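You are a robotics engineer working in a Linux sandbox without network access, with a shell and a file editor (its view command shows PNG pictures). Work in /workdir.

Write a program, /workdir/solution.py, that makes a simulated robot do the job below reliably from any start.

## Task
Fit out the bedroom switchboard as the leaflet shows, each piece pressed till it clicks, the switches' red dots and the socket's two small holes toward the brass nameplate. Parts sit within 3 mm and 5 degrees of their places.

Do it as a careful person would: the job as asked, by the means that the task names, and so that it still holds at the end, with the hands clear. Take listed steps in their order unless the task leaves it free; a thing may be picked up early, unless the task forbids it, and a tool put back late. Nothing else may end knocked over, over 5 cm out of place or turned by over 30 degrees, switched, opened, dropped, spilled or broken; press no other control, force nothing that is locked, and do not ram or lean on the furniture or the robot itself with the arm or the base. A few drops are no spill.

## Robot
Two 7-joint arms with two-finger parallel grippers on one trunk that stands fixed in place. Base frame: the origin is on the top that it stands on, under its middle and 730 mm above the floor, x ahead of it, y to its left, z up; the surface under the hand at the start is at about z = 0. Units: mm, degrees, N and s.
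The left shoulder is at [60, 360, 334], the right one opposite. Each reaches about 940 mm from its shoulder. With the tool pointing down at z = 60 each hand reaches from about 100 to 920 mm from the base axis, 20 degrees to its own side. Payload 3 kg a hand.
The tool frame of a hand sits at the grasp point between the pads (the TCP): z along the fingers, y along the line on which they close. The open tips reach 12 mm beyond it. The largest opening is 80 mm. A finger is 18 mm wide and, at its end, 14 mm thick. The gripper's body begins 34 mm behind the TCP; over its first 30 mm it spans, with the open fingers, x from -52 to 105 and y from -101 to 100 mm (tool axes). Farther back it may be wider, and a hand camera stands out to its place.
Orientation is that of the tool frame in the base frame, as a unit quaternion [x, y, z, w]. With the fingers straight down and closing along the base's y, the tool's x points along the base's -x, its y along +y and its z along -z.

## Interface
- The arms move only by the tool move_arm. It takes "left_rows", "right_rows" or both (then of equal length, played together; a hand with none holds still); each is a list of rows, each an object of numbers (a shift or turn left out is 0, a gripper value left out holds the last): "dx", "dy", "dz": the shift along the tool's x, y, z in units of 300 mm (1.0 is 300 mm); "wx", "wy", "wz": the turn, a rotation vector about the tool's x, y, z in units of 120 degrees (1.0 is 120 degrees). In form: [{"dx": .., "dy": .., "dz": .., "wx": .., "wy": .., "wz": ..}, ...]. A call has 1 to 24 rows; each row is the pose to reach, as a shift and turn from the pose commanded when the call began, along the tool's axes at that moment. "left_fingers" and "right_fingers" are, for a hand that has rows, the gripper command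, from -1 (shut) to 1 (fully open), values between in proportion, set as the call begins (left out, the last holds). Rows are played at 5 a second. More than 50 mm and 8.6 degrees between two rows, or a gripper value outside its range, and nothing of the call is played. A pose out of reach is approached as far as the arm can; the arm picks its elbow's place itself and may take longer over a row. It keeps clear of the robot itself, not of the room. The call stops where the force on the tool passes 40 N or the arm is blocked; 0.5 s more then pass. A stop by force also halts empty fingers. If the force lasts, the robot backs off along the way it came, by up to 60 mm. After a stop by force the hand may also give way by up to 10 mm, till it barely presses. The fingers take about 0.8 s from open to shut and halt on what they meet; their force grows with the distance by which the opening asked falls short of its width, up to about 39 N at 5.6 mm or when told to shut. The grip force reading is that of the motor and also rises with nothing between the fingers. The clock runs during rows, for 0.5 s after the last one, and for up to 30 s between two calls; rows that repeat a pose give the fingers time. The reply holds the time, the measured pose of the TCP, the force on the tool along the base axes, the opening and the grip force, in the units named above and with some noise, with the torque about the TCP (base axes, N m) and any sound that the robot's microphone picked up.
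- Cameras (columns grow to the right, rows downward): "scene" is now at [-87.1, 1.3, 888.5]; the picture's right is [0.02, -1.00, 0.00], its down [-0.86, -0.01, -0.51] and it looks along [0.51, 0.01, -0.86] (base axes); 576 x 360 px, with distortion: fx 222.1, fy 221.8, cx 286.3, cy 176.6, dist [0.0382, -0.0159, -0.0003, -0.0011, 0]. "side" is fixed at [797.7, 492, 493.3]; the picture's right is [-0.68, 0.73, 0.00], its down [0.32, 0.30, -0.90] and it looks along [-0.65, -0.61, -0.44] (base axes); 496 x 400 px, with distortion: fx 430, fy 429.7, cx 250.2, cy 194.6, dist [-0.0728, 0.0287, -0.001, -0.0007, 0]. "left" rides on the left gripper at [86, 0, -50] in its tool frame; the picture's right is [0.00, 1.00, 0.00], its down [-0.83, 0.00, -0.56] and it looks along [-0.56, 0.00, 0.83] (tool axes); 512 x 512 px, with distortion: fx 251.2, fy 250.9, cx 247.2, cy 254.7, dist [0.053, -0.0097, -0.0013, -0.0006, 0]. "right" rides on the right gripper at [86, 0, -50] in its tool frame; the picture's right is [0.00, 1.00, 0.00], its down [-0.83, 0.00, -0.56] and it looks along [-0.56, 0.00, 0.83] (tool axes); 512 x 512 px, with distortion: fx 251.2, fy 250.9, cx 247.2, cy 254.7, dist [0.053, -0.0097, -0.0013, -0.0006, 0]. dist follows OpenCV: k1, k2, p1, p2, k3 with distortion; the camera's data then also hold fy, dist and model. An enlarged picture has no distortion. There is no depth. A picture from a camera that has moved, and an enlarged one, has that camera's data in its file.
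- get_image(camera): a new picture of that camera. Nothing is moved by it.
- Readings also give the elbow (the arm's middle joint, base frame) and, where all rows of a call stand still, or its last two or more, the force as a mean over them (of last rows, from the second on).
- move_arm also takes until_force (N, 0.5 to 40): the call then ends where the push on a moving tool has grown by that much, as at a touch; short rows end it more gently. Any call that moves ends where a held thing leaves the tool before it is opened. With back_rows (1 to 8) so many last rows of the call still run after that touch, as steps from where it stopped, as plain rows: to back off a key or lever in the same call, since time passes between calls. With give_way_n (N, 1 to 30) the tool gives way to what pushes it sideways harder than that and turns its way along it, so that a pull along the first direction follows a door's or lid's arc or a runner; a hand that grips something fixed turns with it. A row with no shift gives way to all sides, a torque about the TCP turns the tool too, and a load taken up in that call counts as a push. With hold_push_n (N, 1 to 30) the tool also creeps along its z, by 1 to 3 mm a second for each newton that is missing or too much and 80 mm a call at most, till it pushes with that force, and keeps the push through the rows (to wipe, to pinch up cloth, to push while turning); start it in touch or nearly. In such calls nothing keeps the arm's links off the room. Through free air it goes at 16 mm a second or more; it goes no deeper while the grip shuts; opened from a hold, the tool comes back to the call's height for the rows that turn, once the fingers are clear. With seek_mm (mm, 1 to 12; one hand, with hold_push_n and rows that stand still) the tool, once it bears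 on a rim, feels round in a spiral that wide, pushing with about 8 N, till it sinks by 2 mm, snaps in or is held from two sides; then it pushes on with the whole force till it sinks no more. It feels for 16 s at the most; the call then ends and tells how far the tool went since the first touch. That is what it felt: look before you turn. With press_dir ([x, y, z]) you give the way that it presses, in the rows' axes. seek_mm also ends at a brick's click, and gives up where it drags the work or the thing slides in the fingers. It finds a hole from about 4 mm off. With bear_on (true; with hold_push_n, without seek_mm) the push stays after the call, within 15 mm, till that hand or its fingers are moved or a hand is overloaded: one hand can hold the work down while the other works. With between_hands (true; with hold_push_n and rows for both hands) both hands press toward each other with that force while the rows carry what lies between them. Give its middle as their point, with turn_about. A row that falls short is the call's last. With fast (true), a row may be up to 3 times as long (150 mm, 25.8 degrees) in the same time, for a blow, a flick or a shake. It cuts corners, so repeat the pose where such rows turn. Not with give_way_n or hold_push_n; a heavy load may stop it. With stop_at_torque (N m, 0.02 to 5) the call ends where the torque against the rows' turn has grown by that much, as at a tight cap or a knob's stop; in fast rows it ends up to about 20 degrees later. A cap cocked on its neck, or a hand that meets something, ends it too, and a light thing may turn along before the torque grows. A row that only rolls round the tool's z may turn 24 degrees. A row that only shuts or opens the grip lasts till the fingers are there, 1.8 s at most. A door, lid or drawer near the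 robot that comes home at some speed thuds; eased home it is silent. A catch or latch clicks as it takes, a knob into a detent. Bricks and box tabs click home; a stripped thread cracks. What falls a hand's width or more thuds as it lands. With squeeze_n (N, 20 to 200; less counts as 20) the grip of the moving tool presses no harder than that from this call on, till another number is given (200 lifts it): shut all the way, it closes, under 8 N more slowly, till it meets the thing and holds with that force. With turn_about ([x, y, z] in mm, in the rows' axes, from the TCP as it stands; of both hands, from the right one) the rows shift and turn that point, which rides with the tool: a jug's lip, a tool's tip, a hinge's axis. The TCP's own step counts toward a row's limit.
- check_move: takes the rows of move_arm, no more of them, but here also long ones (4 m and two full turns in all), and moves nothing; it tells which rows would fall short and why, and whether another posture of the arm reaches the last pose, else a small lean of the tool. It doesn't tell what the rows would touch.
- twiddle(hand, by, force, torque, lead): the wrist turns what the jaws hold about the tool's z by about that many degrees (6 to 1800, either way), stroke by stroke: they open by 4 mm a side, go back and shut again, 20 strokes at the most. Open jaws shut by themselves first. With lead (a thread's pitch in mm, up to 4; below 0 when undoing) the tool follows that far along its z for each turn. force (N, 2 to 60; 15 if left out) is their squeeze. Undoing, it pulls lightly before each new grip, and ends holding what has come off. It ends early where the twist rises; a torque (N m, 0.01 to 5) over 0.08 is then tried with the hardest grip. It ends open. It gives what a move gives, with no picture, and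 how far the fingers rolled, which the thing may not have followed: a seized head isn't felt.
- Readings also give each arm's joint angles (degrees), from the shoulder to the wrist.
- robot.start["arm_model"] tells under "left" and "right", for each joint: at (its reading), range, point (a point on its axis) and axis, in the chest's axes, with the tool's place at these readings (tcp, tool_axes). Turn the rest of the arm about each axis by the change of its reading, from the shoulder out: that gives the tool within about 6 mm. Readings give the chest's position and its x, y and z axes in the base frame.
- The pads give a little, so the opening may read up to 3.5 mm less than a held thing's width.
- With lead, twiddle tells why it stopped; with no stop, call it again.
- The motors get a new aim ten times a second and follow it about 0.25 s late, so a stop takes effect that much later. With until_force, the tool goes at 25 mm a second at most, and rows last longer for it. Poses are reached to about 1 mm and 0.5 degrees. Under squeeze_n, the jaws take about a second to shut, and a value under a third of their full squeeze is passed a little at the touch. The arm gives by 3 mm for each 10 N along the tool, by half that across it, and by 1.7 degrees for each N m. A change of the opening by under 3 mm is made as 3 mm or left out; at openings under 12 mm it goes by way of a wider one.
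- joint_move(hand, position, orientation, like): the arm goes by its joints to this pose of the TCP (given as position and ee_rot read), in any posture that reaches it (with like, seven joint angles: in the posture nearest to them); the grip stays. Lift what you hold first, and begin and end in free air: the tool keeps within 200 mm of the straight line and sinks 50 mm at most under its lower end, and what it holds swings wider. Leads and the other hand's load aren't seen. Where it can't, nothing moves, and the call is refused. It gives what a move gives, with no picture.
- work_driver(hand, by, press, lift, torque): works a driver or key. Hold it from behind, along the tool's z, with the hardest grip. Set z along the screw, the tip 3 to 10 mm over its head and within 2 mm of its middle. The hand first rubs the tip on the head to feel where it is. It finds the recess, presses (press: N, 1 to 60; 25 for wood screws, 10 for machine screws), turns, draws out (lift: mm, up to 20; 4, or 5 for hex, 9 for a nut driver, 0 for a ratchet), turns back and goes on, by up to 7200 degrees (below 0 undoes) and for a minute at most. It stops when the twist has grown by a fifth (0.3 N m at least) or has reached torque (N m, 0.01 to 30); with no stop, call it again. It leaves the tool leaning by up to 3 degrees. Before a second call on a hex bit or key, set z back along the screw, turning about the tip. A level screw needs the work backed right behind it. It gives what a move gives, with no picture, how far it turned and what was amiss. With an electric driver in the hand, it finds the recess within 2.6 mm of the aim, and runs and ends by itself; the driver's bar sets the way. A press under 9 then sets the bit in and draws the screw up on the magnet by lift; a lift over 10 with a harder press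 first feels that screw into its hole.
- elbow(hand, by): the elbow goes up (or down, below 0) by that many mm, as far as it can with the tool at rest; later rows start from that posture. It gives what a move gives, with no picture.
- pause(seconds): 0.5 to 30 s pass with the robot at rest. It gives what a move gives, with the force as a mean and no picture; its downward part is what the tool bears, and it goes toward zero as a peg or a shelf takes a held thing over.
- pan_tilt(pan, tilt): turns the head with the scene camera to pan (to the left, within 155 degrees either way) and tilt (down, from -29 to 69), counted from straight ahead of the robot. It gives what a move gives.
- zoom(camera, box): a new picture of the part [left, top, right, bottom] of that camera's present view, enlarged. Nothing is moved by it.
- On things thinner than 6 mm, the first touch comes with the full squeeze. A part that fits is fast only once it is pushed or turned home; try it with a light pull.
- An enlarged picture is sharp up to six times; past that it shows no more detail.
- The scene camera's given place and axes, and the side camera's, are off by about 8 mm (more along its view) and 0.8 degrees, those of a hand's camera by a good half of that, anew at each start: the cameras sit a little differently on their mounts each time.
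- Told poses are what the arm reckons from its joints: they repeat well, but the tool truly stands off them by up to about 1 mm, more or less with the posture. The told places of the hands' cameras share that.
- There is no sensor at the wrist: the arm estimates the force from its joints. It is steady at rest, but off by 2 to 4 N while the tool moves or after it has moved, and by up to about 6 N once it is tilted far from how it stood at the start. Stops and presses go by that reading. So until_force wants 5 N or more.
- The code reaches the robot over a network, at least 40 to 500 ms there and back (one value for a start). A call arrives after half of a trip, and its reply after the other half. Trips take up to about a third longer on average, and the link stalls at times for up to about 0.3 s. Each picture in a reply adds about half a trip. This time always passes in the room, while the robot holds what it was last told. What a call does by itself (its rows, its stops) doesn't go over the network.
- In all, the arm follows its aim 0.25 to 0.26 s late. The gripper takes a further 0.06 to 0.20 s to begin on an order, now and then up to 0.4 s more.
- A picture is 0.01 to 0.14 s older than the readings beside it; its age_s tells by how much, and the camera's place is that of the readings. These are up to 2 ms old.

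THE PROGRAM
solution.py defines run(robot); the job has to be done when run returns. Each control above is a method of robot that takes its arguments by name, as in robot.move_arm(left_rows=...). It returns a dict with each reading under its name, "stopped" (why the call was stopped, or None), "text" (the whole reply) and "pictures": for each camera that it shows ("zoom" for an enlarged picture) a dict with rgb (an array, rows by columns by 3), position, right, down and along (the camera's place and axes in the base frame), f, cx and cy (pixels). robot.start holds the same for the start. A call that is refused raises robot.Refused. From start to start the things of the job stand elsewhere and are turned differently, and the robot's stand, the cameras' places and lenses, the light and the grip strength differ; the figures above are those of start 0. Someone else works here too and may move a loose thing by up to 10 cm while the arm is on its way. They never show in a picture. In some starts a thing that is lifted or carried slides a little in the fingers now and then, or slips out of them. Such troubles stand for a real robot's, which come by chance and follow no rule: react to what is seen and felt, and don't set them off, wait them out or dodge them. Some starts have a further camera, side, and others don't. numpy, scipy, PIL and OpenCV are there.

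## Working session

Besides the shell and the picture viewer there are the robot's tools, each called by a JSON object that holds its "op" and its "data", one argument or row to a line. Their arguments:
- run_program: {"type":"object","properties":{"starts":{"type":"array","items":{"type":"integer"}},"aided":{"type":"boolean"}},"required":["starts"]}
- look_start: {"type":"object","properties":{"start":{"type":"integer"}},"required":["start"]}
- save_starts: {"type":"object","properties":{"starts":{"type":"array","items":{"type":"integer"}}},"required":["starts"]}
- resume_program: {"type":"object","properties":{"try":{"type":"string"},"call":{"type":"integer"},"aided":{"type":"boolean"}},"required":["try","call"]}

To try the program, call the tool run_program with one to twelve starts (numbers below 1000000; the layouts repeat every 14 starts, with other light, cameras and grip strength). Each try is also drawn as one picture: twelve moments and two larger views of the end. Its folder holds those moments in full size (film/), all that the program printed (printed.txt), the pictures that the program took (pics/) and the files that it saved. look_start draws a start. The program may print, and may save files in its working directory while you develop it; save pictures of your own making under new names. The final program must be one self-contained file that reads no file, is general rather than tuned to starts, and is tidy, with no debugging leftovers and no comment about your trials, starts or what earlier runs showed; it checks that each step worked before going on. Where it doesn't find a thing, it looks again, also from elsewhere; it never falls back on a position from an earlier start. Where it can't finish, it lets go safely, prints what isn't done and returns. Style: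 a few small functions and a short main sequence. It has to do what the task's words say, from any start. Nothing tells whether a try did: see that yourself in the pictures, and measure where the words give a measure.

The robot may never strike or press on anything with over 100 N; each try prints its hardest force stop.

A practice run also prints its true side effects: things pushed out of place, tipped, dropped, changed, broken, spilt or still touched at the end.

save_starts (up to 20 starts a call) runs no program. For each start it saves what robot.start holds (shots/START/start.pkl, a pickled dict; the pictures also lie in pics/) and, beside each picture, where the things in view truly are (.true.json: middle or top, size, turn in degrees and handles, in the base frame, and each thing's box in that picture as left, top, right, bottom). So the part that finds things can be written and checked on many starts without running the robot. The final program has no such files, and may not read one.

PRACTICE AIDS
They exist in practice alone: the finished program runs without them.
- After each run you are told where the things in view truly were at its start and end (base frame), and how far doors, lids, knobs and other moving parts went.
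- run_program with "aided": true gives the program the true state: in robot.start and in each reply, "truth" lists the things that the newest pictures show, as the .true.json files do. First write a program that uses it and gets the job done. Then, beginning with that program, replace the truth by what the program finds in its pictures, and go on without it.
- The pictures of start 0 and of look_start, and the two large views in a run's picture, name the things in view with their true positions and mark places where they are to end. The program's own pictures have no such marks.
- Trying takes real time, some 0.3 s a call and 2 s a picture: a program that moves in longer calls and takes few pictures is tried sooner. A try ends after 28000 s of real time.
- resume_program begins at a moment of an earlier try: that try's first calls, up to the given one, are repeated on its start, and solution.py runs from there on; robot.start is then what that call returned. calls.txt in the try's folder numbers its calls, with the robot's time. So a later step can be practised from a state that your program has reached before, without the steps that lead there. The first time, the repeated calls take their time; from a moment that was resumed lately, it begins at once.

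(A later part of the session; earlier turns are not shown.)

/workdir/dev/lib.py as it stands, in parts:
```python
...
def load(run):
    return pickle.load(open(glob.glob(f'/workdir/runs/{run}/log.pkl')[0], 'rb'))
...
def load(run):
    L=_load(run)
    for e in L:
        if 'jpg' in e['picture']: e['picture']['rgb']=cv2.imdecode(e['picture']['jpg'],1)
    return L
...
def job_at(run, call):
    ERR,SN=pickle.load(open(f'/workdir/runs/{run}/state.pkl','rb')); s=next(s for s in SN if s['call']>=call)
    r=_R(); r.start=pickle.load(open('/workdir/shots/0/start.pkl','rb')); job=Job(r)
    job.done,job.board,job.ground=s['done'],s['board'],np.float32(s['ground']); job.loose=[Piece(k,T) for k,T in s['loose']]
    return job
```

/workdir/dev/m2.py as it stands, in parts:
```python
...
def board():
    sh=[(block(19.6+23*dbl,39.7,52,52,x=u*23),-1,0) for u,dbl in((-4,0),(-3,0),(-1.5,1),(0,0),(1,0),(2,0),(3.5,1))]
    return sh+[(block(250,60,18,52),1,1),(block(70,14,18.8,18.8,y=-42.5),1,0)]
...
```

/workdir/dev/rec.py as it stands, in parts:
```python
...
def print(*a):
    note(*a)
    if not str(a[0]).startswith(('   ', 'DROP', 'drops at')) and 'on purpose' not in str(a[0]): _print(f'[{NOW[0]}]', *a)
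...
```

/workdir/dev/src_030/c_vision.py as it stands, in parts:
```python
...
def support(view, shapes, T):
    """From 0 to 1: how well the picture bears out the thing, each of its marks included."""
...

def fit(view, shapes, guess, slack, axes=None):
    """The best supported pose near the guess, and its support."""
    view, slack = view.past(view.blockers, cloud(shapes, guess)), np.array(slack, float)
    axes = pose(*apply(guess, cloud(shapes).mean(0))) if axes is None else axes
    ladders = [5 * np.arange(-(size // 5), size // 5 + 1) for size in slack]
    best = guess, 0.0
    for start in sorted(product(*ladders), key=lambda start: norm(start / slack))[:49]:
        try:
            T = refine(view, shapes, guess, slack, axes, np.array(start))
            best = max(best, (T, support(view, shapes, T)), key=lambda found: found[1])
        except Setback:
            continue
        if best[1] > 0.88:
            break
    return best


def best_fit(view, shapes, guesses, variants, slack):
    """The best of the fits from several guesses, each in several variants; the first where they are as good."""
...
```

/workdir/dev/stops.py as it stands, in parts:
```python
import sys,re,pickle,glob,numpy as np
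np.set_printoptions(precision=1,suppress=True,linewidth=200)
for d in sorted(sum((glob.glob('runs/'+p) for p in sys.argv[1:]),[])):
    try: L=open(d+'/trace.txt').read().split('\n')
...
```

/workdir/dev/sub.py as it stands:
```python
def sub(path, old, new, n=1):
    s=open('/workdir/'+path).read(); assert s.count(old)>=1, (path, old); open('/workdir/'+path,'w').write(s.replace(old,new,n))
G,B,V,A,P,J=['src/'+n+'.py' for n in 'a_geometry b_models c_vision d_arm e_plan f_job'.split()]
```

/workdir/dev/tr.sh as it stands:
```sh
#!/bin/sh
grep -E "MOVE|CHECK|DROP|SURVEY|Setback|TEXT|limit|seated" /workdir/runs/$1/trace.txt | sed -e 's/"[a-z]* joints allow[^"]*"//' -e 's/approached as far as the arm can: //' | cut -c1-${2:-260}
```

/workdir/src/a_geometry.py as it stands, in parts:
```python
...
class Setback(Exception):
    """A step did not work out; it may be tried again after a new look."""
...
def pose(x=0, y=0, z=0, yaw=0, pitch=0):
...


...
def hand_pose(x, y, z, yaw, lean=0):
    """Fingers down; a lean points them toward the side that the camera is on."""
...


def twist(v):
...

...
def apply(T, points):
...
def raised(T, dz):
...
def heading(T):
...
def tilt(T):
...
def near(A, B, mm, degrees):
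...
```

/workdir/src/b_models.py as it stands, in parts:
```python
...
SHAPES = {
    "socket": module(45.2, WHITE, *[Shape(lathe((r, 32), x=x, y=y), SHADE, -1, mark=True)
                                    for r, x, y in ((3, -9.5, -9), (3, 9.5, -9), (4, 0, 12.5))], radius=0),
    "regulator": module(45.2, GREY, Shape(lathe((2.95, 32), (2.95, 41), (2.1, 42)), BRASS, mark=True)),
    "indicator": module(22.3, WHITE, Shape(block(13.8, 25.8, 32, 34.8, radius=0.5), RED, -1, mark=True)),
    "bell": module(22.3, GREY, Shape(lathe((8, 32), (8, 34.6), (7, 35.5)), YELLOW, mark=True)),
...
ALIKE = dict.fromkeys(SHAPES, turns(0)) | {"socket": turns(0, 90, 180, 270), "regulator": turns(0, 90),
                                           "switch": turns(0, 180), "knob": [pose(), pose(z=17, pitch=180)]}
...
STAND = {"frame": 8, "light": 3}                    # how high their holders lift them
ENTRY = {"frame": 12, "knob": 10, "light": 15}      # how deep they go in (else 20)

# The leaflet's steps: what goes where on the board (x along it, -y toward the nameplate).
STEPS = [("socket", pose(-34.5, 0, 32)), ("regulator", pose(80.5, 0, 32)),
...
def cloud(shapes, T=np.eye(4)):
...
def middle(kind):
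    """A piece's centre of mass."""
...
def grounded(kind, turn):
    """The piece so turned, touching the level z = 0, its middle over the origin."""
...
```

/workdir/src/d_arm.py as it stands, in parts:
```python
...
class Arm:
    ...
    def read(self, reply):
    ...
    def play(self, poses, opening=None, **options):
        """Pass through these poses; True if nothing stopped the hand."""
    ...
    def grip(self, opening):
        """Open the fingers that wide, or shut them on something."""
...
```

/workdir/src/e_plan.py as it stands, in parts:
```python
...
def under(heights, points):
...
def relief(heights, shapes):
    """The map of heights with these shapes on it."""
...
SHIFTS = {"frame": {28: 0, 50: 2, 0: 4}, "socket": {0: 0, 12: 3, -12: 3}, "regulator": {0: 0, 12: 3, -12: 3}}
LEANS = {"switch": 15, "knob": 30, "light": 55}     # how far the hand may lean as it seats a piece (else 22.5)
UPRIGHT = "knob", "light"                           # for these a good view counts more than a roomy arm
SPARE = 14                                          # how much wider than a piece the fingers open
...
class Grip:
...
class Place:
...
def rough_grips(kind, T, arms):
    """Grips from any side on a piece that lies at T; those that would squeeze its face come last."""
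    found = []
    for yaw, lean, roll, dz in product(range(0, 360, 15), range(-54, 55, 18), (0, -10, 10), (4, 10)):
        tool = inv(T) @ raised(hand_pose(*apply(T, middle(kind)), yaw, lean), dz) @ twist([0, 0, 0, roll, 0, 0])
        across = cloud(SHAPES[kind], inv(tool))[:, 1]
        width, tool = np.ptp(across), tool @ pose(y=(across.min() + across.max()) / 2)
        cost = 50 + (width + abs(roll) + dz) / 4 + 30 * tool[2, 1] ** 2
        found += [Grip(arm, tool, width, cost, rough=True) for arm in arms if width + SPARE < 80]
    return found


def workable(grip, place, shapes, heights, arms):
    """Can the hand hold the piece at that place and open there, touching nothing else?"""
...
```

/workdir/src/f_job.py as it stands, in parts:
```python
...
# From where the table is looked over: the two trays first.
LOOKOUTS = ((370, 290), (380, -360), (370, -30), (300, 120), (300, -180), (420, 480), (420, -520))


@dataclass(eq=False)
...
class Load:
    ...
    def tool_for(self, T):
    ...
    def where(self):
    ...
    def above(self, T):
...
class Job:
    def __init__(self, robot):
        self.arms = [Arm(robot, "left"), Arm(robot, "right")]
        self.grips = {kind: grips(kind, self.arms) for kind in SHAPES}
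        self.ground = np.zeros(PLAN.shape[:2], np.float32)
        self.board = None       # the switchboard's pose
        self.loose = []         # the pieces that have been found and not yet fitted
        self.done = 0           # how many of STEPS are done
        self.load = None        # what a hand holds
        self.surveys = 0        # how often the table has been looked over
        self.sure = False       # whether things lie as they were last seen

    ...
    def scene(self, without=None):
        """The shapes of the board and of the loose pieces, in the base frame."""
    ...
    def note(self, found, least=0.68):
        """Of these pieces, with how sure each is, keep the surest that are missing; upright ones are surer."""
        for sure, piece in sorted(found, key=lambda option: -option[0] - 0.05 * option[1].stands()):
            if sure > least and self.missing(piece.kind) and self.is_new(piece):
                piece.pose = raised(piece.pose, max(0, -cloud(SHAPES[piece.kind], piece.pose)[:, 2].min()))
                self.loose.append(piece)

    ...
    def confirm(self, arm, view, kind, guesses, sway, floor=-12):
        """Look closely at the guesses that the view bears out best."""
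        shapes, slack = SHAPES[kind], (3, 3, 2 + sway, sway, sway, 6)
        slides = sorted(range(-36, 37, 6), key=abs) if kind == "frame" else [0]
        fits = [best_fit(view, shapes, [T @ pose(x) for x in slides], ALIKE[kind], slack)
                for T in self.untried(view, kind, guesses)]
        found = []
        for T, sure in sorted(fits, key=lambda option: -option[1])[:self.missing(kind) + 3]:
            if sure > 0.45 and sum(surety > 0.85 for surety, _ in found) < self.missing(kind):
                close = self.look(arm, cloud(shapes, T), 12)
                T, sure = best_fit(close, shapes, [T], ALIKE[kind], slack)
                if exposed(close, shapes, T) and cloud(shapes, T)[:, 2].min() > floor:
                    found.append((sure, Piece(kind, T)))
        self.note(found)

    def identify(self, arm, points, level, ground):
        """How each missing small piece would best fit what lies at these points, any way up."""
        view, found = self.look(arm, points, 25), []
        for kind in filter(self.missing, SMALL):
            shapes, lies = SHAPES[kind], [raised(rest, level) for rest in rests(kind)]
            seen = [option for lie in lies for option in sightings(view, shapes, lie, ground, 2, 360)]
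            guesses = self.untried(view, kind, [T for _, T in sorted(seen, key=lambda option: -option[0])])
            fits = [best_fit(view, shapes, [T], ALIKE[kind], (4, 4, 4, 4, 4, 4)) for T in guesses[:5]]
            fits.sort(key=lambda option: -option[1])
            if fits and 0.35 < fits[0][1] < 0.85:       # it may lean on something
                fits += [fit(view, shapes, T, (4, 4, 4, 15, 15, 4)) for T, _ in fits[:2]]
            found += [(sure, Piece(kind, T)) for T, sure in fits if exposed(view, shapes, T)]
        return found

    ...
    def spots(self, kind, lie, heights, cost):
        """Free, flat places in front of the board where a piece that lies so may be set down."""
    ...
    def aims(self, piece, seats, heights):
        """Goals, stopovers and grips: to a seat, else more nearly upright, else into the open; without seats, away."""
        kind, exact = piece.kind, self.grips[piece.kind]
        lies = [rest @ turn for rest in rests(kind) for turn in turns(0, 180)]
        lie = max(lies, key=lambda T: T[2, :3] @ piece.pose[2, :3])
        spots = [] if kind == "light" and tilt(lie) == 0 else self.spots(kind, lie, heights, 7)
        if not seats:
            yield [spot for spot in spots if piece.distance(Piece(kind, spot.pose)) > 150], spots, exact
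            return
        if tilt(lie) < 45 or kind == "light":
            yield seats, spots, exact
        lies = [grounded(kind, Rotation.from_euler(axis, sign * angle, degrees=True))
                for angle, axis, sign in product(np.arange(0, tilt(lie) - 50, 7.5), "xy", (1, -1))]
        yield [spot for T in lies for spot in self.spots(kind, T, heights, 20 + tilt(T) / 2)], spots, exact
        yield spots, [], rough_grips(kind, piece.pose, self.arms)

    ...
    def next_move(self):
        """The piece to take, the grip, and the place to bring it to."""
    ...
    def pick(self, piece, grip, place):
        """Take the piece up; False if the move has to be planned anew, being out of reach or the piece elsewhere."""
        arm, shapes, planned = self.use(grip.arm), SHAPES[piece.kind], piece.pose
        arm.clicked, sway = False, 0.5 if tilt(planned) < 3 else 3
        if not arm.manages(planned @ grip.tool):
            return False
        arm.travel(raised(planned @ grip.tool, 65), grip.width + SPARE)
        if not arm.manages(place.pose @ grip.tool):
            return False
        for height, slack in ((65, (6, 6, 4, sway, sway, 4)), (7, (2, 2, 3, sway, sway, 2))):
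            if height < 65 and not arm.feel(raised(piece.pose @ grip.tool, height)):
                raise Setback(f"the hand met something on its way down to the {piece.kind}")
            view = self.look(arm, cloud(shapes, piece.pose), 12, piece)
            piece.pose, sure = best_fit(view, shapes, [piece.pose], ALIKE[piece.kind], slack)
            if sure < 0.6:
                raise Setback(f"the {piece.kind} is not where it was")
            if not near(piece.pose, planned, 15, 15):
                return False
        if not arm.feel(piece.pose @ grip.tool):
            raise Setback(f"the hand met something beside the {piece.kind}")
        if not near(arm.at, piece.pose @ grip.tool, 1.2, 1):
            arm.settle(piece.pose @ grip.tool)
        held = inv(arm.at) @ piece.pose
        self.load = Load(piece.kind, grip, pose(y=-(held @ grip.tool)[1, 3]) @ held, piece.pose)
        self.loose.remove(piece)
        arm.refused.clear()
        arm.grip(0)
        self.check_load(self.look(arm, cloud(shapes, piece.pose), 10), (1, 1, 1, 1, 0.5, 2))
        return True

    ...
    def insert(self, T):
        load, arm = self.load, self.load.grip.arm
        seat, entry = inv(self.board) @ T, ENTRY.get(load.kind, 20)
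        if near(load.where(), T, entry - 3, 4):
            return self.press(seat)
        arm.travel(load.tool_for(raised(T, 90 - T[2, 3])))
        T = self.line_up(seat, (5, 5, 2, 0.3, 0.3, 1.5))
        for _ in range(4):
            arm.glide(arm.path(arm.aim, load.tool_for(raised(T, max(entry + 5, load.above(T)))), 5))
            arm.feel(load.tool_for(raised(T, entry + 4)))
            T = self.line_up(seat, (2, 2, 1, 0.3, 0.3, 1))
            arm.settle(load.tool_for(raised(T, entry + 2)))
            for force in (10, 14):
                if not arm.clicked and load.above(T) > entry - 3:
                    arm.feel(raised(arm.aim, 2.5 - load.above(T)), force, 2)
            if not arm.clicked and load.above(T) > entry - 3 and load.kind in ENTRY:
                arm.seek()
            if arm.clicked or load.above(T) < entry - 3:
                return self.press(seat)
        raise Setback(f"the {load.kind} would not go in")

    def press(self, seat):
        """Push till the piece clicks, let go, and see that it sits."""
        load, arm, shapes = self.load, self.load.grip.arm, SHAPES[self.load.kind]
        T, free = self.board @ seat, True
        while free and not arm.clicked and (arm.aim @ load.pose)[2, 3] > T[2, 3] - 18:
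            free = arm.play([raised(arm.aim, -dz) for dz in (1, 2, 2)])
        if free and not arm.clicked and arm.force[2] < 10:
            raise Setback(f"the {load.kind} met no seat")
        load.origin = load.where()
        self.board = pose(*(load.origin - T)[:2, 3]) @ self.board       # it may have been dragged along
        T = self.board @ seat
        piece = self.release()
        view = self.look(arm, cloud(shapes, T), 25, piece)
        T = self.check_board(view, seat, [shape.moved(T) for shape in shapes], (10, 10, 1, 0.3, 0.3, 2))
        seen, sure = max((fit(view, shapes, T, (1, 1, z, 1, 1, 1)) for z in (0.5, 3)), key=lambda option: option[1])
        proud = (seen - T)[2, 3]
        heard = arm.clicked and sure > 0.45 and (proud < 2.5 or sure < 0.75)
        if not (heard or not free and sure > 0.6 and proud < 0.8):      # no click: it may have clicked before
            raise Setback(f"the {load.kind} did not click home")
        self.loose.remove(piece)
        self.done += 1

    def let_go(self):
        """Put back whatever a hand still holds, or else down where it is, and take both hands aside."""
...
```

```bash
cd /workdir && cat > /tmp/e3.py <<'EOF'
exec(open('/workdir/dev/sub.py').read())
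# leaning refit
sub(J,'''LOOKOUTS = ((370, 290), (380, -360), (370, -30), (300, 120), (300, -180), (420, 480), (420, -520))
''','''LOOKOUTS = ((370, 290), (380, -360), (370, -30), (300, 120), (300, -180), (420, 480), (420, -520))
LEANING = (4, 4, 4, 15, 15, 4)          # the slack for fitting a piece that may lean on something
''')
sub(J,'''                T, sure = best_fit(close, shapes, [T], ALIKE[kind], slack)
''','''                T, sure = best_fit(close, shapes, [T], ALIKE[kind], slack)
                if sway > 1 and 0.35 < sure < 0.85:
                    T, sure = surest([(T, sure), fit(close, shapes, T, LEANING)])
''')
sub(J,'''            if fits and 0.35 < fits[0][1] < 0.85:       # it may lean on something
                fits += [fit(view, shapes, T, (4, 4, 4, 15, 15, 4)) for T, _ in fits[:2]]''','''            if fits and 0.35 < fits[0][1] < 0.85:
                fits += [fit(view, shapes, T, LEANING) for T, _ in fits[:2]]''')
sub(V,'''def fit(view, shapes, guess, slack, axes=None):''','''def surest(fits):
    return max(fits, key=lambda found: found[1])


def fit(view, shapes, guess, slack, axes=None):''')
sub(V,'''            best = max(best, (T, support(view, shapes, T)), key=lambda found: found[1])''','''            best = surest([best, (T, support(view, shapes, T))])''')
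sub(J,'''max((fit(view, shapes, T, (1, 1, z, 1, 1, 1)) for z in (0.5, 3)), key=lambda option: option[1])''','''surest(fit(view, shapes, T, (1, 1, z, 1, 1, 1)) for z in (0.5, 3))''')
# lift to the tray
sub(J,'''                piece.pose = raised(piece.pose, max(0, -cloud(SHAPES[piece.kind], piece.pose)[:, 2].min()))
''','''                points = cloud(SHAPES[piece.kind], piece.pose)
                piece.pose = raised(piece.pose, max(0, min(under(self.ground, points).min(), 8) - points[:, 2].min()))
''')
# caught height
sub(B,'''ENTRY = {"frame": 12, "knob": 10, "light": 15}      # how deep they go in (else 20)
''','''ENTRY = {"frame": 12, "knob": 10, "light": 15}      # how deep they go in (else 20)
CAUGHT = {"frame": 4.5, "knob": 7, "light": 12}     # stopped higher above the seat, they are caught on it (else 17)
''')
sub(J,'''        seat, entry = inv(self.board) @ T, ENTRY.get(load.kind, 20)
        if near(load.where(), T, entry - 3, 4):''','''        seat, entry, caught = inv(self.board) @ T, ENTRY.get(load.kind, 20), CAUGHT.get(load.kind, 17)
        if near(load.where(), T, caught, 4):''')
sub(J,'load.above(T) > entry - 3','load.above(T) > caught',2)
sub(J,'load.above(T) < entry - 3','load.above(T) < caught')
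# silent presses
sub(J,'''        heard = arm.clicked and sure > 0.45 and (proud < 2.5 or sure < 0.75)
        if not (heard or not free and sure > 0.6 and proud < 0.8):      # no click: it may have clicked before
            raise Setback(f"the {load.kind} did not click home")
        self.loose.remove(piece)
        self.done += 1
''','''        heard = arm.clicked and sure > 0.45 and (proud < 2.5 or sure < 0.75)
        self.silent += not free and sure > 0.6 and proud < 0.8          # it may have clicked before
        if not heard and self.silent < 2:
            raise Setback(f"the {load.kind} did not click home")
        self.loose.remove(piece)
        self.done, self.silent = self.done + 1, 0
''')
sub(J,'''        self.load = None        # what a hand holds
''','''        self.silent = 0         # how often the next piece looked home after a full push without a click
        self.load = None        # what a hand holds
''')
# rough grips
sub(P,'''        tool = inv(T) @ raised(hand_pose(*apply(T, middle(kind)), yaw, lean), dz) @ twist([0, 0, 0, roll, 0, 0])
''','''        hand = hand_pose(*apply(T, middle(kind)), heading(T) + yaw, lean)
        tool = inv(T) @ raised(hand, dz) @ twist([0, 0, 0, roll, 0, 0])
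''')
sub(J,'''        yield spots, [], rough_grips(kind, piece.pose, self.arms)''','''        as_it_lies = grounded(kind, Rotation.from_matrix((pose(yaw=-heading(piece.pose)) @ piece.pose)[:3, :3]))
        yield self.spots(kind, as_it_lies, heights, 7), [], rough_grips(kind, piece.pose, self.arms)''')
sub(J,'''            if not near(piece.pose, planned, 15, 15):''','''            if not near(piece.pose, planned, 15, 15) or abs(tilt(piece.pose) - tilt(planned)) > 2.5:''')
EOF
python3 /tmp/e3.py; cat > dev/p83.py <<'EOF'
exec(open('/workdir/dev/lib.py').read())
job=job_at('031_start83',690); p=next(p for p in job.loose if p.kind=='frame')
e=load('031_start83')[275]; p.pose=e['fits'][-1]['T']; print(tilt(p.pose))
t0=time.time(); piece,grip,place=job.next_move(); W=piece.pose@grip.tool
print(grip.arm.side,grip.rough,grip.width,W[:3,3],heading(W),W[2,:3],place.pose[:3,3],tilt(place.pose),time.time()-t0)
EOF
python3 dev/p83.py
```

```text
16.987479105586658
left True 60.03431211826427 [ 288.61 -163.87   23.47] 3.3394130377143085 [-0.  0. -1.] [343.71   0.27   8.8 ] 16.987479105586633 0.16532492637634277
```

```bash
cd /workdir && cat > /tmp/e4.py <<'EOF'
exec(open('/workdir/dev/sub.py').read())
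sub(P,'''        across = cloud(SHAPES[kind], inv(tool))[:, 1]
        width, tool = np.ptp(across), tool @ pose(y=(across.min() + across.max()) / 2)
        cost = 50 + (width + abs(roll) + dz) / 4 + 30 * tool[2, 1] ** 2
''','''        _, across, deep = cloud(SHAPES[kind], inv(tool)).T
        width, tool = np.ptp(across), tool @ pose(y=(across.min() + across.max()) / 2)
        missed = max(deep[np.argmax(side * across - 0.1 * deep)] for side in (-1, 1)) > 11
        cost = 50 + (width + abs(roll) + dz) / 4 + 30 * tool[2, 1] ** 2 + 15 * missed
''')
sub(P,'''"""Grips from any side on a piece that lies at T; those that would squeeze its face come last."""''','''"""Grips from any side on a piece that lies at T; those that squeeze its face or pass over its edge come last."""''')
EOF
python3 /tmp/e4.py; python3 dev/p83.py; cat > dev/p90.py <<'EOF'
exec(open('/workdir/dev/lib.py').read())
for run,call in (('031_start90',404),('031_start90',514),('031_start91',481)):
    job=job_at(run,call); t0=time.time(); piece,grip,place=job.next_move(); W=piece.pose@grip.tool
    print(run,grip.arm.side,grip.rough,round(grip.width),W[:3,3],round(heading(W)),W[2,:3],place.pose[:3,3],round(tilt(place.pose)),round(time.time()-t0))
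EOF
python3 dev/p90.py
```

```text
16.987479105586658
right True 60.65870121751203 [ 288.51 -162.17   23.17] -176.6605869622857 [-0.    0.17 -0.98] [343.71   0.27   8.8 ] 16.987479105586633 0.17663288116455078
031_start90 left True 30 [ 299.07 -313.87   28.52] -126 [-0.   -0.17 -0.98] [339.57 -86.31  27.75] 105 0
031_start90 right True 46 [309.23 -38.17  22.18] 73 [-0.    0.17 -0.98] [ 346.54 -155.23   11.51] 88 0
031_start91 left True 65 [285.6  -25.36  17.05] 14 [ 0.31  0.   -0.95] [309.9  -63.36  11.36] 88 0
```

```bash
cd /workdir && cat > /tmp/e5.py <<'EOF'
exec(open('/workdir/dev/sub.py').read())
sub(P,'''    for yaw, lean, roll, dz in product(range(0, 360, 15), range(-54, 55, 18), (0, -10, 10), (4, 10)):
        hand = hand_pose(*apply(T, middle(kind)), heading(T) + yaw, lean)
''','''    for yaw, roll, dz in product(range(0, 360, 15), (0, -10, 10), (4, 10)):
        hand = hand_pose(*apply(T, middle(kind)), heading(T) + yaw)
''')
sub(P,'''        found += [Grip(arm, tool, width, cost, rough=True) for arm in arms if width + SPARE < 80]''','''        if width + SPARE < 80:
            found += [Grip(arm, tool @ pose(pitch=lean), width, cost, rough=True)
                      for arm, lean in product(arms, range(-54, 55, 18))]''')
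EOF
python3 /tmp/e5.py; python3 dev/p83.py; python3 dev/p90.py; for s in 80 87 90 91; do echo == $s; dev/tr.sh 031_start$s 175 | grep -v TEXT | awk '/MOVE frame/{p=1} p' | sed -e 's/ [0-9]*s \[.*//' | tail -n +22 | head -12; done; python3 dev/stops.py '031_start87' | cut -c1-170
```

```text
16.987479105586658
right True 60.65870121751203 [ 288.51 -162.17   23.17] -176.6605869622857 [-0.    0.17 -0.98] [343.71   0.27   8.8 ] 16.987479105586633 0.11256194114685059
031_start90 left True 30 [ 299.07 -313.87   28.52] -126 [-0.   -0.17 -0.98] [339.57 -86.31  27.75] 105 0
031_start90 right True 46 [309.23 -38.17  22.18] 73 [-0.    0.17 -0.98] [ 346.54 -155.23   11.51] 88 0
031_start91 left True 65 [285.6  -25.36  17.05] -166 [-0.31  0.   -0.95] [309.9  -63.36  11.36] 88 0
== 80
[472 t1058] Setback: the hand met something beside the knob.
[483 t1084] SURVEY 0s v130-134 knob [ 222 -218   16] t0 (true t0 off 3)
[483 t1084] MOVE knob [ 221.8 -218.     7.7] left w29.7 yaw -29 lean 38 -> [345.   0.   0.] -33 lean 38 tilt 0>0
[502 t1124] MOVE knob [345.   0.   0.] left w29.7 yaw 147 lean -0 -> seat -93 lean -0 tilt 0>0
[531 t1188] MOVE light [ 405.3 -357.6    9.7] right w36.2 yaw 172 lean 0 -> seat -4 lean 0 tilt 0>0
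[544 t1218] DROP light [255.5 -72.7 135.7] row 23 of 32
[546 t1223] Setback: dropped on purpose.
[573 t1280] SURVEY 3s v148-155 light [ 384 -158   13] t88 (true t88 off 4)
[573 t1280] MOVE light [ 369.1 -128.2   12.2] left w36.2 yaw -64 lean 36 -> seat -4 lean -53 tilt 88>0
[578 t1296]     CHECK left hand would fall short: row 14, 15, 16, 17, 18, 19, 20, 21, 22, 23, 24 (row 14: the arm would meet the robot's body; short by 11.0 mm and 2.0 degrees
[578 t1296] MOVE light [ 369.1 -128.2   12.2] left w36.2 yaw -64 lean 36 -> seat 176 lean -53 tilt 88>0
[620 t1406] Setback: the light has slid too far in the fingers.
== 87
== 90
[556 t1078] MOVE light [ 307.6 -119.2   11.5] left w36.2 yaw 2 lean 43 -> seat -171 lean -45 tilt 88>0
== 91
031_start87 364 press/release row 1 at 40 N  heard: None [212.3, -124.4, 64.9] [-1.2, 0.7, 1.0] 44.0
       [337 t625] MOVE switch [345. -60.   0.] left w45 yaw -79 lean -0 -> seat -79 lean -0 tilt 0>0 0s [-14  -7] [ 48 -10]
       before: F [-1.4  3.2  7.9] at-aim [-0.1 -0.1  4.1] insert/press
```

```bash
cd /workdir && cat > dev/p91.py <<'EOF'
exec(open('/workdir/dev/lib.py').read())
job=job_at('031_start91',481); p=job.loose[0]; h=relief(job.ground,job.scene(p))
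print(p.pose)
R=[g for g in rough_grips('light',p.pose,job.arms) if workable(g,Place(p.pose),SHAPES['light'],h,job.arms)]
for g in sorted(R,key=lambda g:g.cost)[:14]:
    W=p.pose@g.tool; print(g.arm.side,round(g.width),round(g.cost,1),round(heading(W)),W[2,:3],W[:3,3])
EOF
python3 dev/p91.py; awk '/^\[578 /{p=1} /^\[660 /{p=0} p' runs/031_start80/trace.txt | cut -c1-150 | grep -v "find_board\|settle\|CHECK"
```

```text
[[  0.94   0.01   0.34 272.76]
 [ -0.34   0.04   0.94 -55.42]
 [ -0.    -1.     0.04  11.54]
 [  0.     0.     0.     1.  ]]
left 65 87.8 -166 [-0.31  0.   -0.95] [285.6  -25.36  17.05]
right 65 87.8 -166 [-0.31  0.   -0.95] [285.6  -25.36  17.05]
left 65 87.8 14 [ 0.31  0.   -0.95] [285.6  -25.36  17.05]
left 65 87.8 14 [ 0.59  0.   -0.81] [285.6  -25.36  17.05]
right 65 87.8 14 [ 0.31  0.   -0.95] [285.6  -25.36  17.05]
right 65 87.8 14 [ 0.59  0.   -0.81] [285.6  -25.36  17.05]
left 65 104.3 -166 [-0.31  0.   -0.95] [285.6  -25.36  23.05]
right 65 104.3 -166 [-0.31  0.   -0.95] [285.6  -25.36  23.05]
left 65 104.3 14 [ 0.31  0.   -0.95] [285.6  -25.36  23.05]
left 65 104.3 14 [ 0.59  0.   -0.81] [285.6  -25.36  23.05]
right 65 104.3 14 [ 0.31  0.   -0.95] [285.6  -25.36  23.05]
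right 65 104.3 14 [ 0.59  0.   -0.81] [285.6  -25.36  23.05]
[578 t1296] MOVE light [ 369.1 -128.2   12.2] left w36.2 yaw -64 lean 36 -> seat 176 lean -53 tilt 88>0 1s [ 18 -15] [-31 -17]
[582 t1302]   v156 pick/look light sure 0.97 moved [ 0.1 -3.4 -0.6 -0.5 -0.2 -2.6] at [ 369.2 -131.5   11.7] -174.0
[584 t1306]   v157 pick/look light sure 0.98 moved [ 0.4  0.4 -0.1 -0.2 -0.   0. ] at [ 369.6 -131.1   11.6] -173.9
[587 t1310]   v158 pick/look light sure 0.96 moved [ 0.5 -0.2  0.1 -0.4  0.   1.1] at [ 370.4 -130.3   11.5] 177.6
[590 t1319]   v159 line_up/look light sure 0.87 moved [-0.1 -0.  -0.1  0.   0.4 -0. ] at [208.5  17.2  89.3] 86.3
[590 t1319]   v159 line_up/look board9 sure 0.77 moved [-2.7  4.5  0.1 -0.2  0.3 -1.2] at [209.7 -19.8   0.4] -95.1
[591 t1322]     at glide [ 0.2  0.2 40. ] [ 1.   0.1 -0.4]  
[592 t1324]     at feel [-0.2 -0.1 19.6] [-0.5 -0.2  0.8]  
[593 t1324]   v160 line_up/look light sure 0.88 moved [ 0.2 -0.   0.1 -0.   0.1 -0. ] at [203.7  15.9  68.3] 85.1
[593 t1324]   v160 line_up/look board9 sure 0.85 moved [ 1.   1.7  0.4 -0.3  0.4 -0.1] at [208.3 -19.    1.1] -95.2
[597 t1330]     stopped: row 4 (left hand): TOUCH | heard: None [217.5, 15.1, 103.5] [-0.6, -0.4, 2.1] 35.1
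[597 t1330]     at feel [ 0.2 -0.1 15. ] [-0.6 -0.4  2.1]  
[598 t1332]     stopped: row 4 (left hand): TOUCH | heard: None [217.7, 15.1, 103.3] [0.1, 0.0, 2.2] 35.1
[598 t1332]     at feel [ 0.2  0.1 14.8] [0.1 0.  2.2]  
[599 t1349]     TEXT ["left joints allow a turn about the tool's z of: [110.0, -280.0]", 'the left tool went since the first touch: [-2.1, -1.5, -0.7]
[599 t1349]     at seek [ 2.1 -2.  13.9] [ 2.1 -2.4 10.6]  
[600 t1350]     at glide [-1.5 -2.5 18.5] [0.6 0.3 0.3]  
[601 t1352]     at feel [ 0.4  0.5 19.1] [0.8 0.4 0.5]  
[602 t1352]   v161 line_up/look light sure 0.87 moved [-1.   0.   0.3  0.1 -2.1 -0. ] at [200.   16.9  70.1] 84.9
[602 t1352]   v161 line_up/look board9 sure 0.85 moved [ 0.5  0.1  0.1 -0.1  0.1  0.2] at [208.5 -18.6   1.2] -95.0
[605 t1356]     stopped: row 3 (left hand): TOUCH | heard: None [219.3, 15.2, 103.0] [0.1, -0.9, 0.4] 35.1
[605 t1356]     at feel [ 0.6  1.  15.2] [ 0.1 -0.9  0.4]  
[606 t1358]     stopped: row 4 (left hand): TOUCH | heard: None [219.4, 15.3, 102.8] [-0.3, -0.9, 0.3] 35.1
[606 t1358]     at feel [ 0.4  1.1 15. ] [-0.3 -0.9  0.3]  
[607 t1375]     TEXT ["left joints allow a turn about the tool's z of: [120.0, -270.0]", 'the left tool went since the first touch: [-1.7, -2.1, -1.0]
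[607 t1375]     at seek [ 2.8 -1.  13.8] [ 1.3 -2.9  7.8]  
[608 t1376]     at glide [-1.1 -1.2 18.1] [-0.8 -0.3  0.7]  
[609 t1377]     at feel [ 0.4  0.2 18.9] [-1.5 -0.4  0.5]  
[610 t1377]   v162 line_up/look light sure 0.79 moved [-0.5 -0.2  0.5  0.  -1.6  0. ] at [200.3  17.3  69. ] 85.0
[610 t1377]   v162 line_up/look light sure 0.90 moved [ 2.6 -0.2 -0.4 -0.  -7.8  0. ] at [198.9  17.5  69.4] 85.1
[610 t1377]   v162 line_up/look board9 sure 0.84 moved [-0.7 -0.5 -0.2 -0.   0.   0.4] at [209.1 -19.3   1.1] -94.6
[615 t1385]     stopped: row 4 (left hand): TOUCH | heard: None [216.9, 15.0, 103.9] [-0.4, 0.3, 2.7] 35.1
[615 t1385]     at feel [ 0.1  0.1 14.8] [-0.4  0.3  2.7]  
[616 t1386]     stopped: row 3 (left hand): TOUCH | heard: None [217.0, 15.0, 103.7] [-1.0, 0.2, 2.1] 35.1
[616 t1386]     at feel [ 0.1  0.2 14.6] [-1.   0.2  2.1]  
[617 t1404]     TEXT ["left joints allow a turn about the tool's z of: [120.0, -270.0]", 'the left tool went since the first touch: [-0.5, 2.3, -0.7]'
[617 t1404]     at seek [-2.5 -0.5 13.9] [-3.  -0.5  9.9]  
[618 t1405]     at glide [-0.9  0.8 18. ] [-0.2 -0.6 -0.1]  
[619 t1406]     at feel [ 0.6  0.5 18.9] [0.6 0.1 0.1]  
[620 t1406]   v163 line_up/look light sure 0.80 moved [-0.4 -0.1 -0.2 -0.  -0.7 -0. ] at [202.1  16.3  69.9] 85.3
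[620 t1406]   v163 line_up/look light sure 0.94 moved [ 0.3 -0.1 -0.3 -0.  -4.  -0.1] at [200.4  16.4  70.4] 85.3
[620 t1406] Setback: the light has slid too far in the fingers.
[623 t1419]     TEXT ['left hand out of reach, approached as far as the arm can: row 11 (row 11: the arm is stretched; short by 4.0 mm and 0.0 degrees
[643 t1490] SURVEY 30s v164-171 light [ 380 -164   13] t88 (true t88 off 4)
[643 t1490] MOVE light [ 367.5 -132.7   11.9] right w36.2 yaw -67 lean 43 -> seat -4 lean -45 tilt 88>0 1s [ 9 15] [-30 -17]
[647 t1505] MOVE light [ 367.5 -132.7   11.9] right w36.2 yaw -67 lean 43 -> seat 176 lean -45 tilt 88>0 1s [-50 -31] [14 64]
[649 t1512]     TEXT ['stops so far: 2, the hardest at 50 N'] [-9.2, -33.6, -49.9, 152.3, -31.1, 55.2, -4.9] [-0.2, -36.1, -0.1, 142.7, 0.2, 73.4, -0.
[653 t1517]   v172 pick/look light sure 0.99 moved [ 3.9  2.2 -0.6 -0.2  0.   1.1] at [ 371.4 -130.5   11.3] -157.2
[655 t1521]   v173 pick/look light sure 1.00 moved [-0.2 -0.5 -0.2 -0.1 -0.2  0.1] at [ 371.3 -131.    11.1] -153.6
[658 t1525]   v174 pick/look light sure 0.97 moved [ 0.3  0.5 -0.3 -0.1  0.2 -0.3] at [ 371.5 -130.7   11.2] -147.5
[662 t1539]   v175 line_up/look light sure 0.97 moved [ 0.3  0.1 -0.  -0.   0.6  0. ] at [209.2  17.7  89.2] 86.5
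[662 t1539]   v175 line_up/look board9 sure 0.83 moved [-1.3  1.2 -0.1 -0.4 -0.2  1.1] at [214.6 -18.4  -0.2] -92.6
[663 t1541]     at glide [ 0.3  0.9 40.1] [ 0.7 -0.8 -0.4]  
[664 t1543]     at feel [ 0.2 -0.2 18.9] [-0.1 -1.5 -1.7]  
[665 t1543]   v176 line_up/look light sure 0.96 moved [-0.1  0.1 -0.1 -0.   0.1 -0. ] at [206.1  16.4  67.7] 87.4
[665 t1543]   v176 line_up/look board9 sure 0.90 moved [-0.6  1.   0.1 -0.2 -0.1  0.2] at [213.9 -18.8  -0.1] -92.4
[671 t1552]     stopped: row 4 (right hand): TOUCH | heard: None [217.0, 14.9, 102.5] [-0.4, -1.1, -1.7] 35.1
[671 t1552]     at feel [-0.5  0.4 15. ] [-0.4 -1.1 -1.7]  
[672 t1553]     stopped: row 4 (right hand): TOUCH | heard: None [217.3, 14.9, 102.5] [-0.8, -1.9, -1.0] 35.1
[672 t1553]     at feel [-0.5  0.7 15. ] [-0.8 -1.9 -1. ]  
[673 t1558]     stopped: row 2 (right hand): it sank and bears again, or is held from two sides | heard: None [220.1, 13.7, 93.3] [0.5, -0.1, -2.5] 35
[673 t1558]     TEXT ["right joints allow a turn about the tool's z of: [270.0, -120.0]", 'the right tool went since the first touch: [2.8, -1.3, -9.0
[673 t1558]     at seek [0.7 3.3 5.9] [ 0.5 -0.1 -2.5]  
[674 t1560]     at press [0.7 3.3 5.8] [-0.9 -1.7  5.3]  
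[675 t1561]     at press [0.7 3.4 5.2] [-1.3 -2.2  8.6]  
[676 t1562]     at press [0.8 3.4 4.5] [-2.  -2.2 12.4]  
[677 t1564]     at press [0.8 3.2 3.6] [-2.2 -2.9 16.4]  
[678 t1565]     stopped:  | heard: snap [220.5, 14.2, 88.0] [-1.5, -1.8, 14.8] 35.1
[678 t1565]     at press [0.2 3.2 0.7] [-1.5 -1.8 14.8] CLICK [ 27  45 137  22  52]
[682 t1570]   v177 press/look board9 sure 0.93 moved [ 0.4  1.9  0.2 -0.1  0.1 -0.2] at [215.2 -18.8   0.1] -92.5
[682 t1570]   v177 press/look light sure 0.97 moved [ 0.9 -0.1  1.1  0.2  0.8  0.1] at [208.1  15.8  50.2] 87.6
[682 t1570]   v177 press/look light sure 0.98 moved [ 1.2 -0.1  1.2  0.2  0.9  0.2] at [208.3  15.8  50.4] 87.6
[684 t1580] The switchboard is fitted out.
[684 t1580] views 178 sim 1580s real 3437s cpu 254s
```

```bash
cd /workdir && sed -i 's/for yaw, roll, dz in product(range(0, 360, 15), (0, -10, 10), (4, 10)):/for yaw, roll, dz in product(np.arange(0, 360, 7.5), (0, -10, 10), (4, 10)):/' src/e_plan.py && python3 dev/p90.py && python3 - <<'EOF'
exec(open('/workdir/dev/lib.py').read())
for run in sorted(glob.glob('/workdir/runs/03[01]*')):
    L=load(run.split('/')[-1]); out=[]
    for n,e in enumerate(L):
        lean=np.degrees(np.arcsin(e['at'][2,0]))
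        for f in e['fits']:
            if f['name']=='board9' and 'line_up' in e['why'] and lean<-25:
                t=next((t for t in e['truth'] or [] if t['name']=='empty switchboard'),None); li=next((t for t in e['truth'] or [] if t['name']=='night light'),None)
                g=[g for g in e['fits'] if g['name']=='light'][-1]
                if t and li: out.append(f"v{n} {e['side'][0]}{lean:.0f} y{heading(e['at']):.0f} prior {(f['guess'][:2,3]-t['centre'][:2]).round(0)} fit {(f['T'][:2,3]-t['centre'][:2]).round(0)} light {(apply(g['T'],(0,0,33.5))-li['centre']).round(0)}")
    if out: print(run[-11:],'\n   '+'\n   '.join(out[:3]))
EOF
```

```text
031_start90 left True 48 [ 297.39 -313.12   22.75] -89 [-0.  0. -1.] [ 378.69 -114.57   27.75] 105 0
031_start90 right True 46 [309.23 -38.17  22.18] 73 [-0.    0.17 -0.98] [ 346.54 -155.23   11.51] 88 0
031_start91 left True 61 [286.05 -25.4   17.05] 21 [ 0.31 -0.   -0.95] [309.9  -63.36  11.36] 88 1
030_start70 
   v135 r-45 y179 prior [-1.  1.] fit [-0.  0.] light [-0.  0.  1.]
   v136 r-45 y179 prior [-0.  0.] fit [-0.  0.] light [ 0.  0. -0.]
030_start73 
   v130 l-45 y-170 prior [0. 1.] fit [-0. -0.] light [-6.  1.  3.]
   v131 l-46 y-170 prior [-0. -0.] fit [-1. -0.] light [-1.  1. -0.]
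030_start74 
   v137 r-45 y178 prior [1. 2.] fit [-16.   6.] light [ 1. -1.  1.]
   v151 r-45 y178 prior [-0.  2.] fit [ 1. -0.] light [ 1. -1. -0.]
   v152 r-45 y178 prior [ 1. -0.] fit [ 1. -1.] light [ 1. -1. -0.]
030_start77 
   v218 r-30 y-172 prior [0. 1.] fit [0. 1.] light [0. 0. 1.]
   v219 r-30 y-171 prior [0. 1.] fit [1. 1.] light [1. 0. 0.]
030_start78 
   v143 r-31 y179 prior [2. 1.] fit [ 1. -0.] light [ 0. -1. -0.]
   v144 r-30 y-180 prior [ 1. -0.] fit [ 1. -1.] light [-0. -1.  0.]
031_start80 
   v159 l-52 y177 prior [-1.  3.] fit [-6.  0.] light [-1.  0.  1.]
   v160 l-53 y175 prior [-6.  0.] fit [-8.  1.] light [-1.  1.  1.]
   v161 l-53 y175 prior [-8.  1.] fit [-7.  1.] light [-2.  0.  1.]
031_start81 
   v119 l-45 y178 prior [ 1. -1.] fit [ 1. -0.] light [ 0. -0.  0.]
   v120 l-45 y178 prior [ 1. -0.] fit [ 1. -0.] light [-0.  1. -0.]
031_start82 
   v126 l-38 y176 prior [-2. -1.] fit [-1. -0.] light [-0.  1.  0.]
   v127 l-38 y176 prior [-1. -0.] fit [-1. -0.] light [-0. -0.  1.]
031_start84 
   v116 r-38 y179 prior [-1. -1.] fit [-1.  1.] light [-0.  0. -0.]
   v117 r-37 y180 prior [-1.  1.] fit [-1.  1.] light [-1.  1. -0.]
031_start85 
   v166 l-45 y166 prior [0. 1.] fit [ 0. -1.] light [ 1. -1.  0.]
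   v167 l-45 y166 prior [ 0. -1.] fit [ 0. -1.] light [ 1. -1. -0.]
031_start87 
   v164 r-45 y-169 prior [ 1. -1.] fit [0. 0.] light [ 0.  1. -1.]
   v165 r-45 y-170 prior [0. 0.] fit [0. 0.] light [-0.  1. -0.]
031_start90 
   v156 l-45 y-170 prior [-2. -1.] fit [-0. -2.] light [-0. -0.  0.]
   v157 l-44 y-171 prior [-0. -2.] fit [-0. -1.] light [0. 0. 0.]
031_start91 
   v148 l-45 y-171 prior [-1. -1.] fit [-1.  1.] light [-0.  0.  1.]
   v149 l-46 y-171 prior [-1.  1.] fit [-1.  0.] light [-0.  0. -0.]
```

```bash
cd /workdir && sed -i 's/ + 15 \* missed/ + 4 * missed/; s/"knob": 30, "light": 55}/"knob": 30, "light": 45}/' src/e_plan.py && python3 dev/p83.py && python3 dev/p90.py && cat > dev/drop3.py <<'EOF'

# ---- forced drops (development only)
DROPS = {}
_pick0 = Job.pick
def _pick(self, piece, grip, place):
    if 'rng' not in DROPS:
        DROPS['rng'] = rng = np.random.default_rng(int(abs(self.board[0, 3] * 1000 + self.board[1, 3] * 77)))
        DROPS['steps'] = set(rng.choice(7, 2, replace=False).tolist()) | {s for s, p in ((7, .35),) if rng.random() < p}
        print('drops at', DROPS['steps'])
    rng = DROPS['rng']
    if not _pick0(self, piece, grip, place): return False
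    if self.done in DROPS['steps']:
        DROPS['steps'].remove(self.done); arm = grip.arm
        way = arm.way(arm.aim, self.load.tool_for(raised(place.pose, 45)))
        k = int(rng.integers(3, max(4, len(way) // 2 if piece.kind == 'frame' else len(way) - 1)))
        sway = 2 if piece.kind == 'frame' else 5
        tw = twist(np.r_[0, 0, 0, rng.uniform(-sway, sway, 2), 0])
        arm.play(way[:k] + [way[k - 1] @ tw])
        print('DROP', piece.kind, arm.at[:3, 3], f'row {k} of {len(way)}')
        more = [T @ tw for T in way[k:k + 3]]
        arm.play(more + more[-1:] * 3, grip.width + 14); arm.play([arm.aim] * 6, 0)
        raise Setback('dropped on purpose')
    return True
Job.pick = _pick
EOF
dev/build.sh dev/drop3.py
```

```text
16.987479105586658
right True 60.65870121751203 [ 288.51 -162.17   23.17] -176.6605869622857 [-0.    0.17 -0.98] [343.71   0.27   8.8 ] 16.987479105586633 0.12581872940063477
031_start90 left True 31 [ 297.5  -312.82   28.75] -119 [ 0.31 -0.   -0.95] [ 311.31 -125.43   27.75] 105 0
031_start90 right True 46 [309.23 -38.17  22.18] 73 [-0.    0.17 -0.98] [ 346.54 -155.23   11.51] 88 0
031_start91 left True 61 [286.05 -25.4   17.05] 21 [ 0.31 -0.   -0.95] [309.9  -63.36  11.36] 88 1
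1432 solution.py
```

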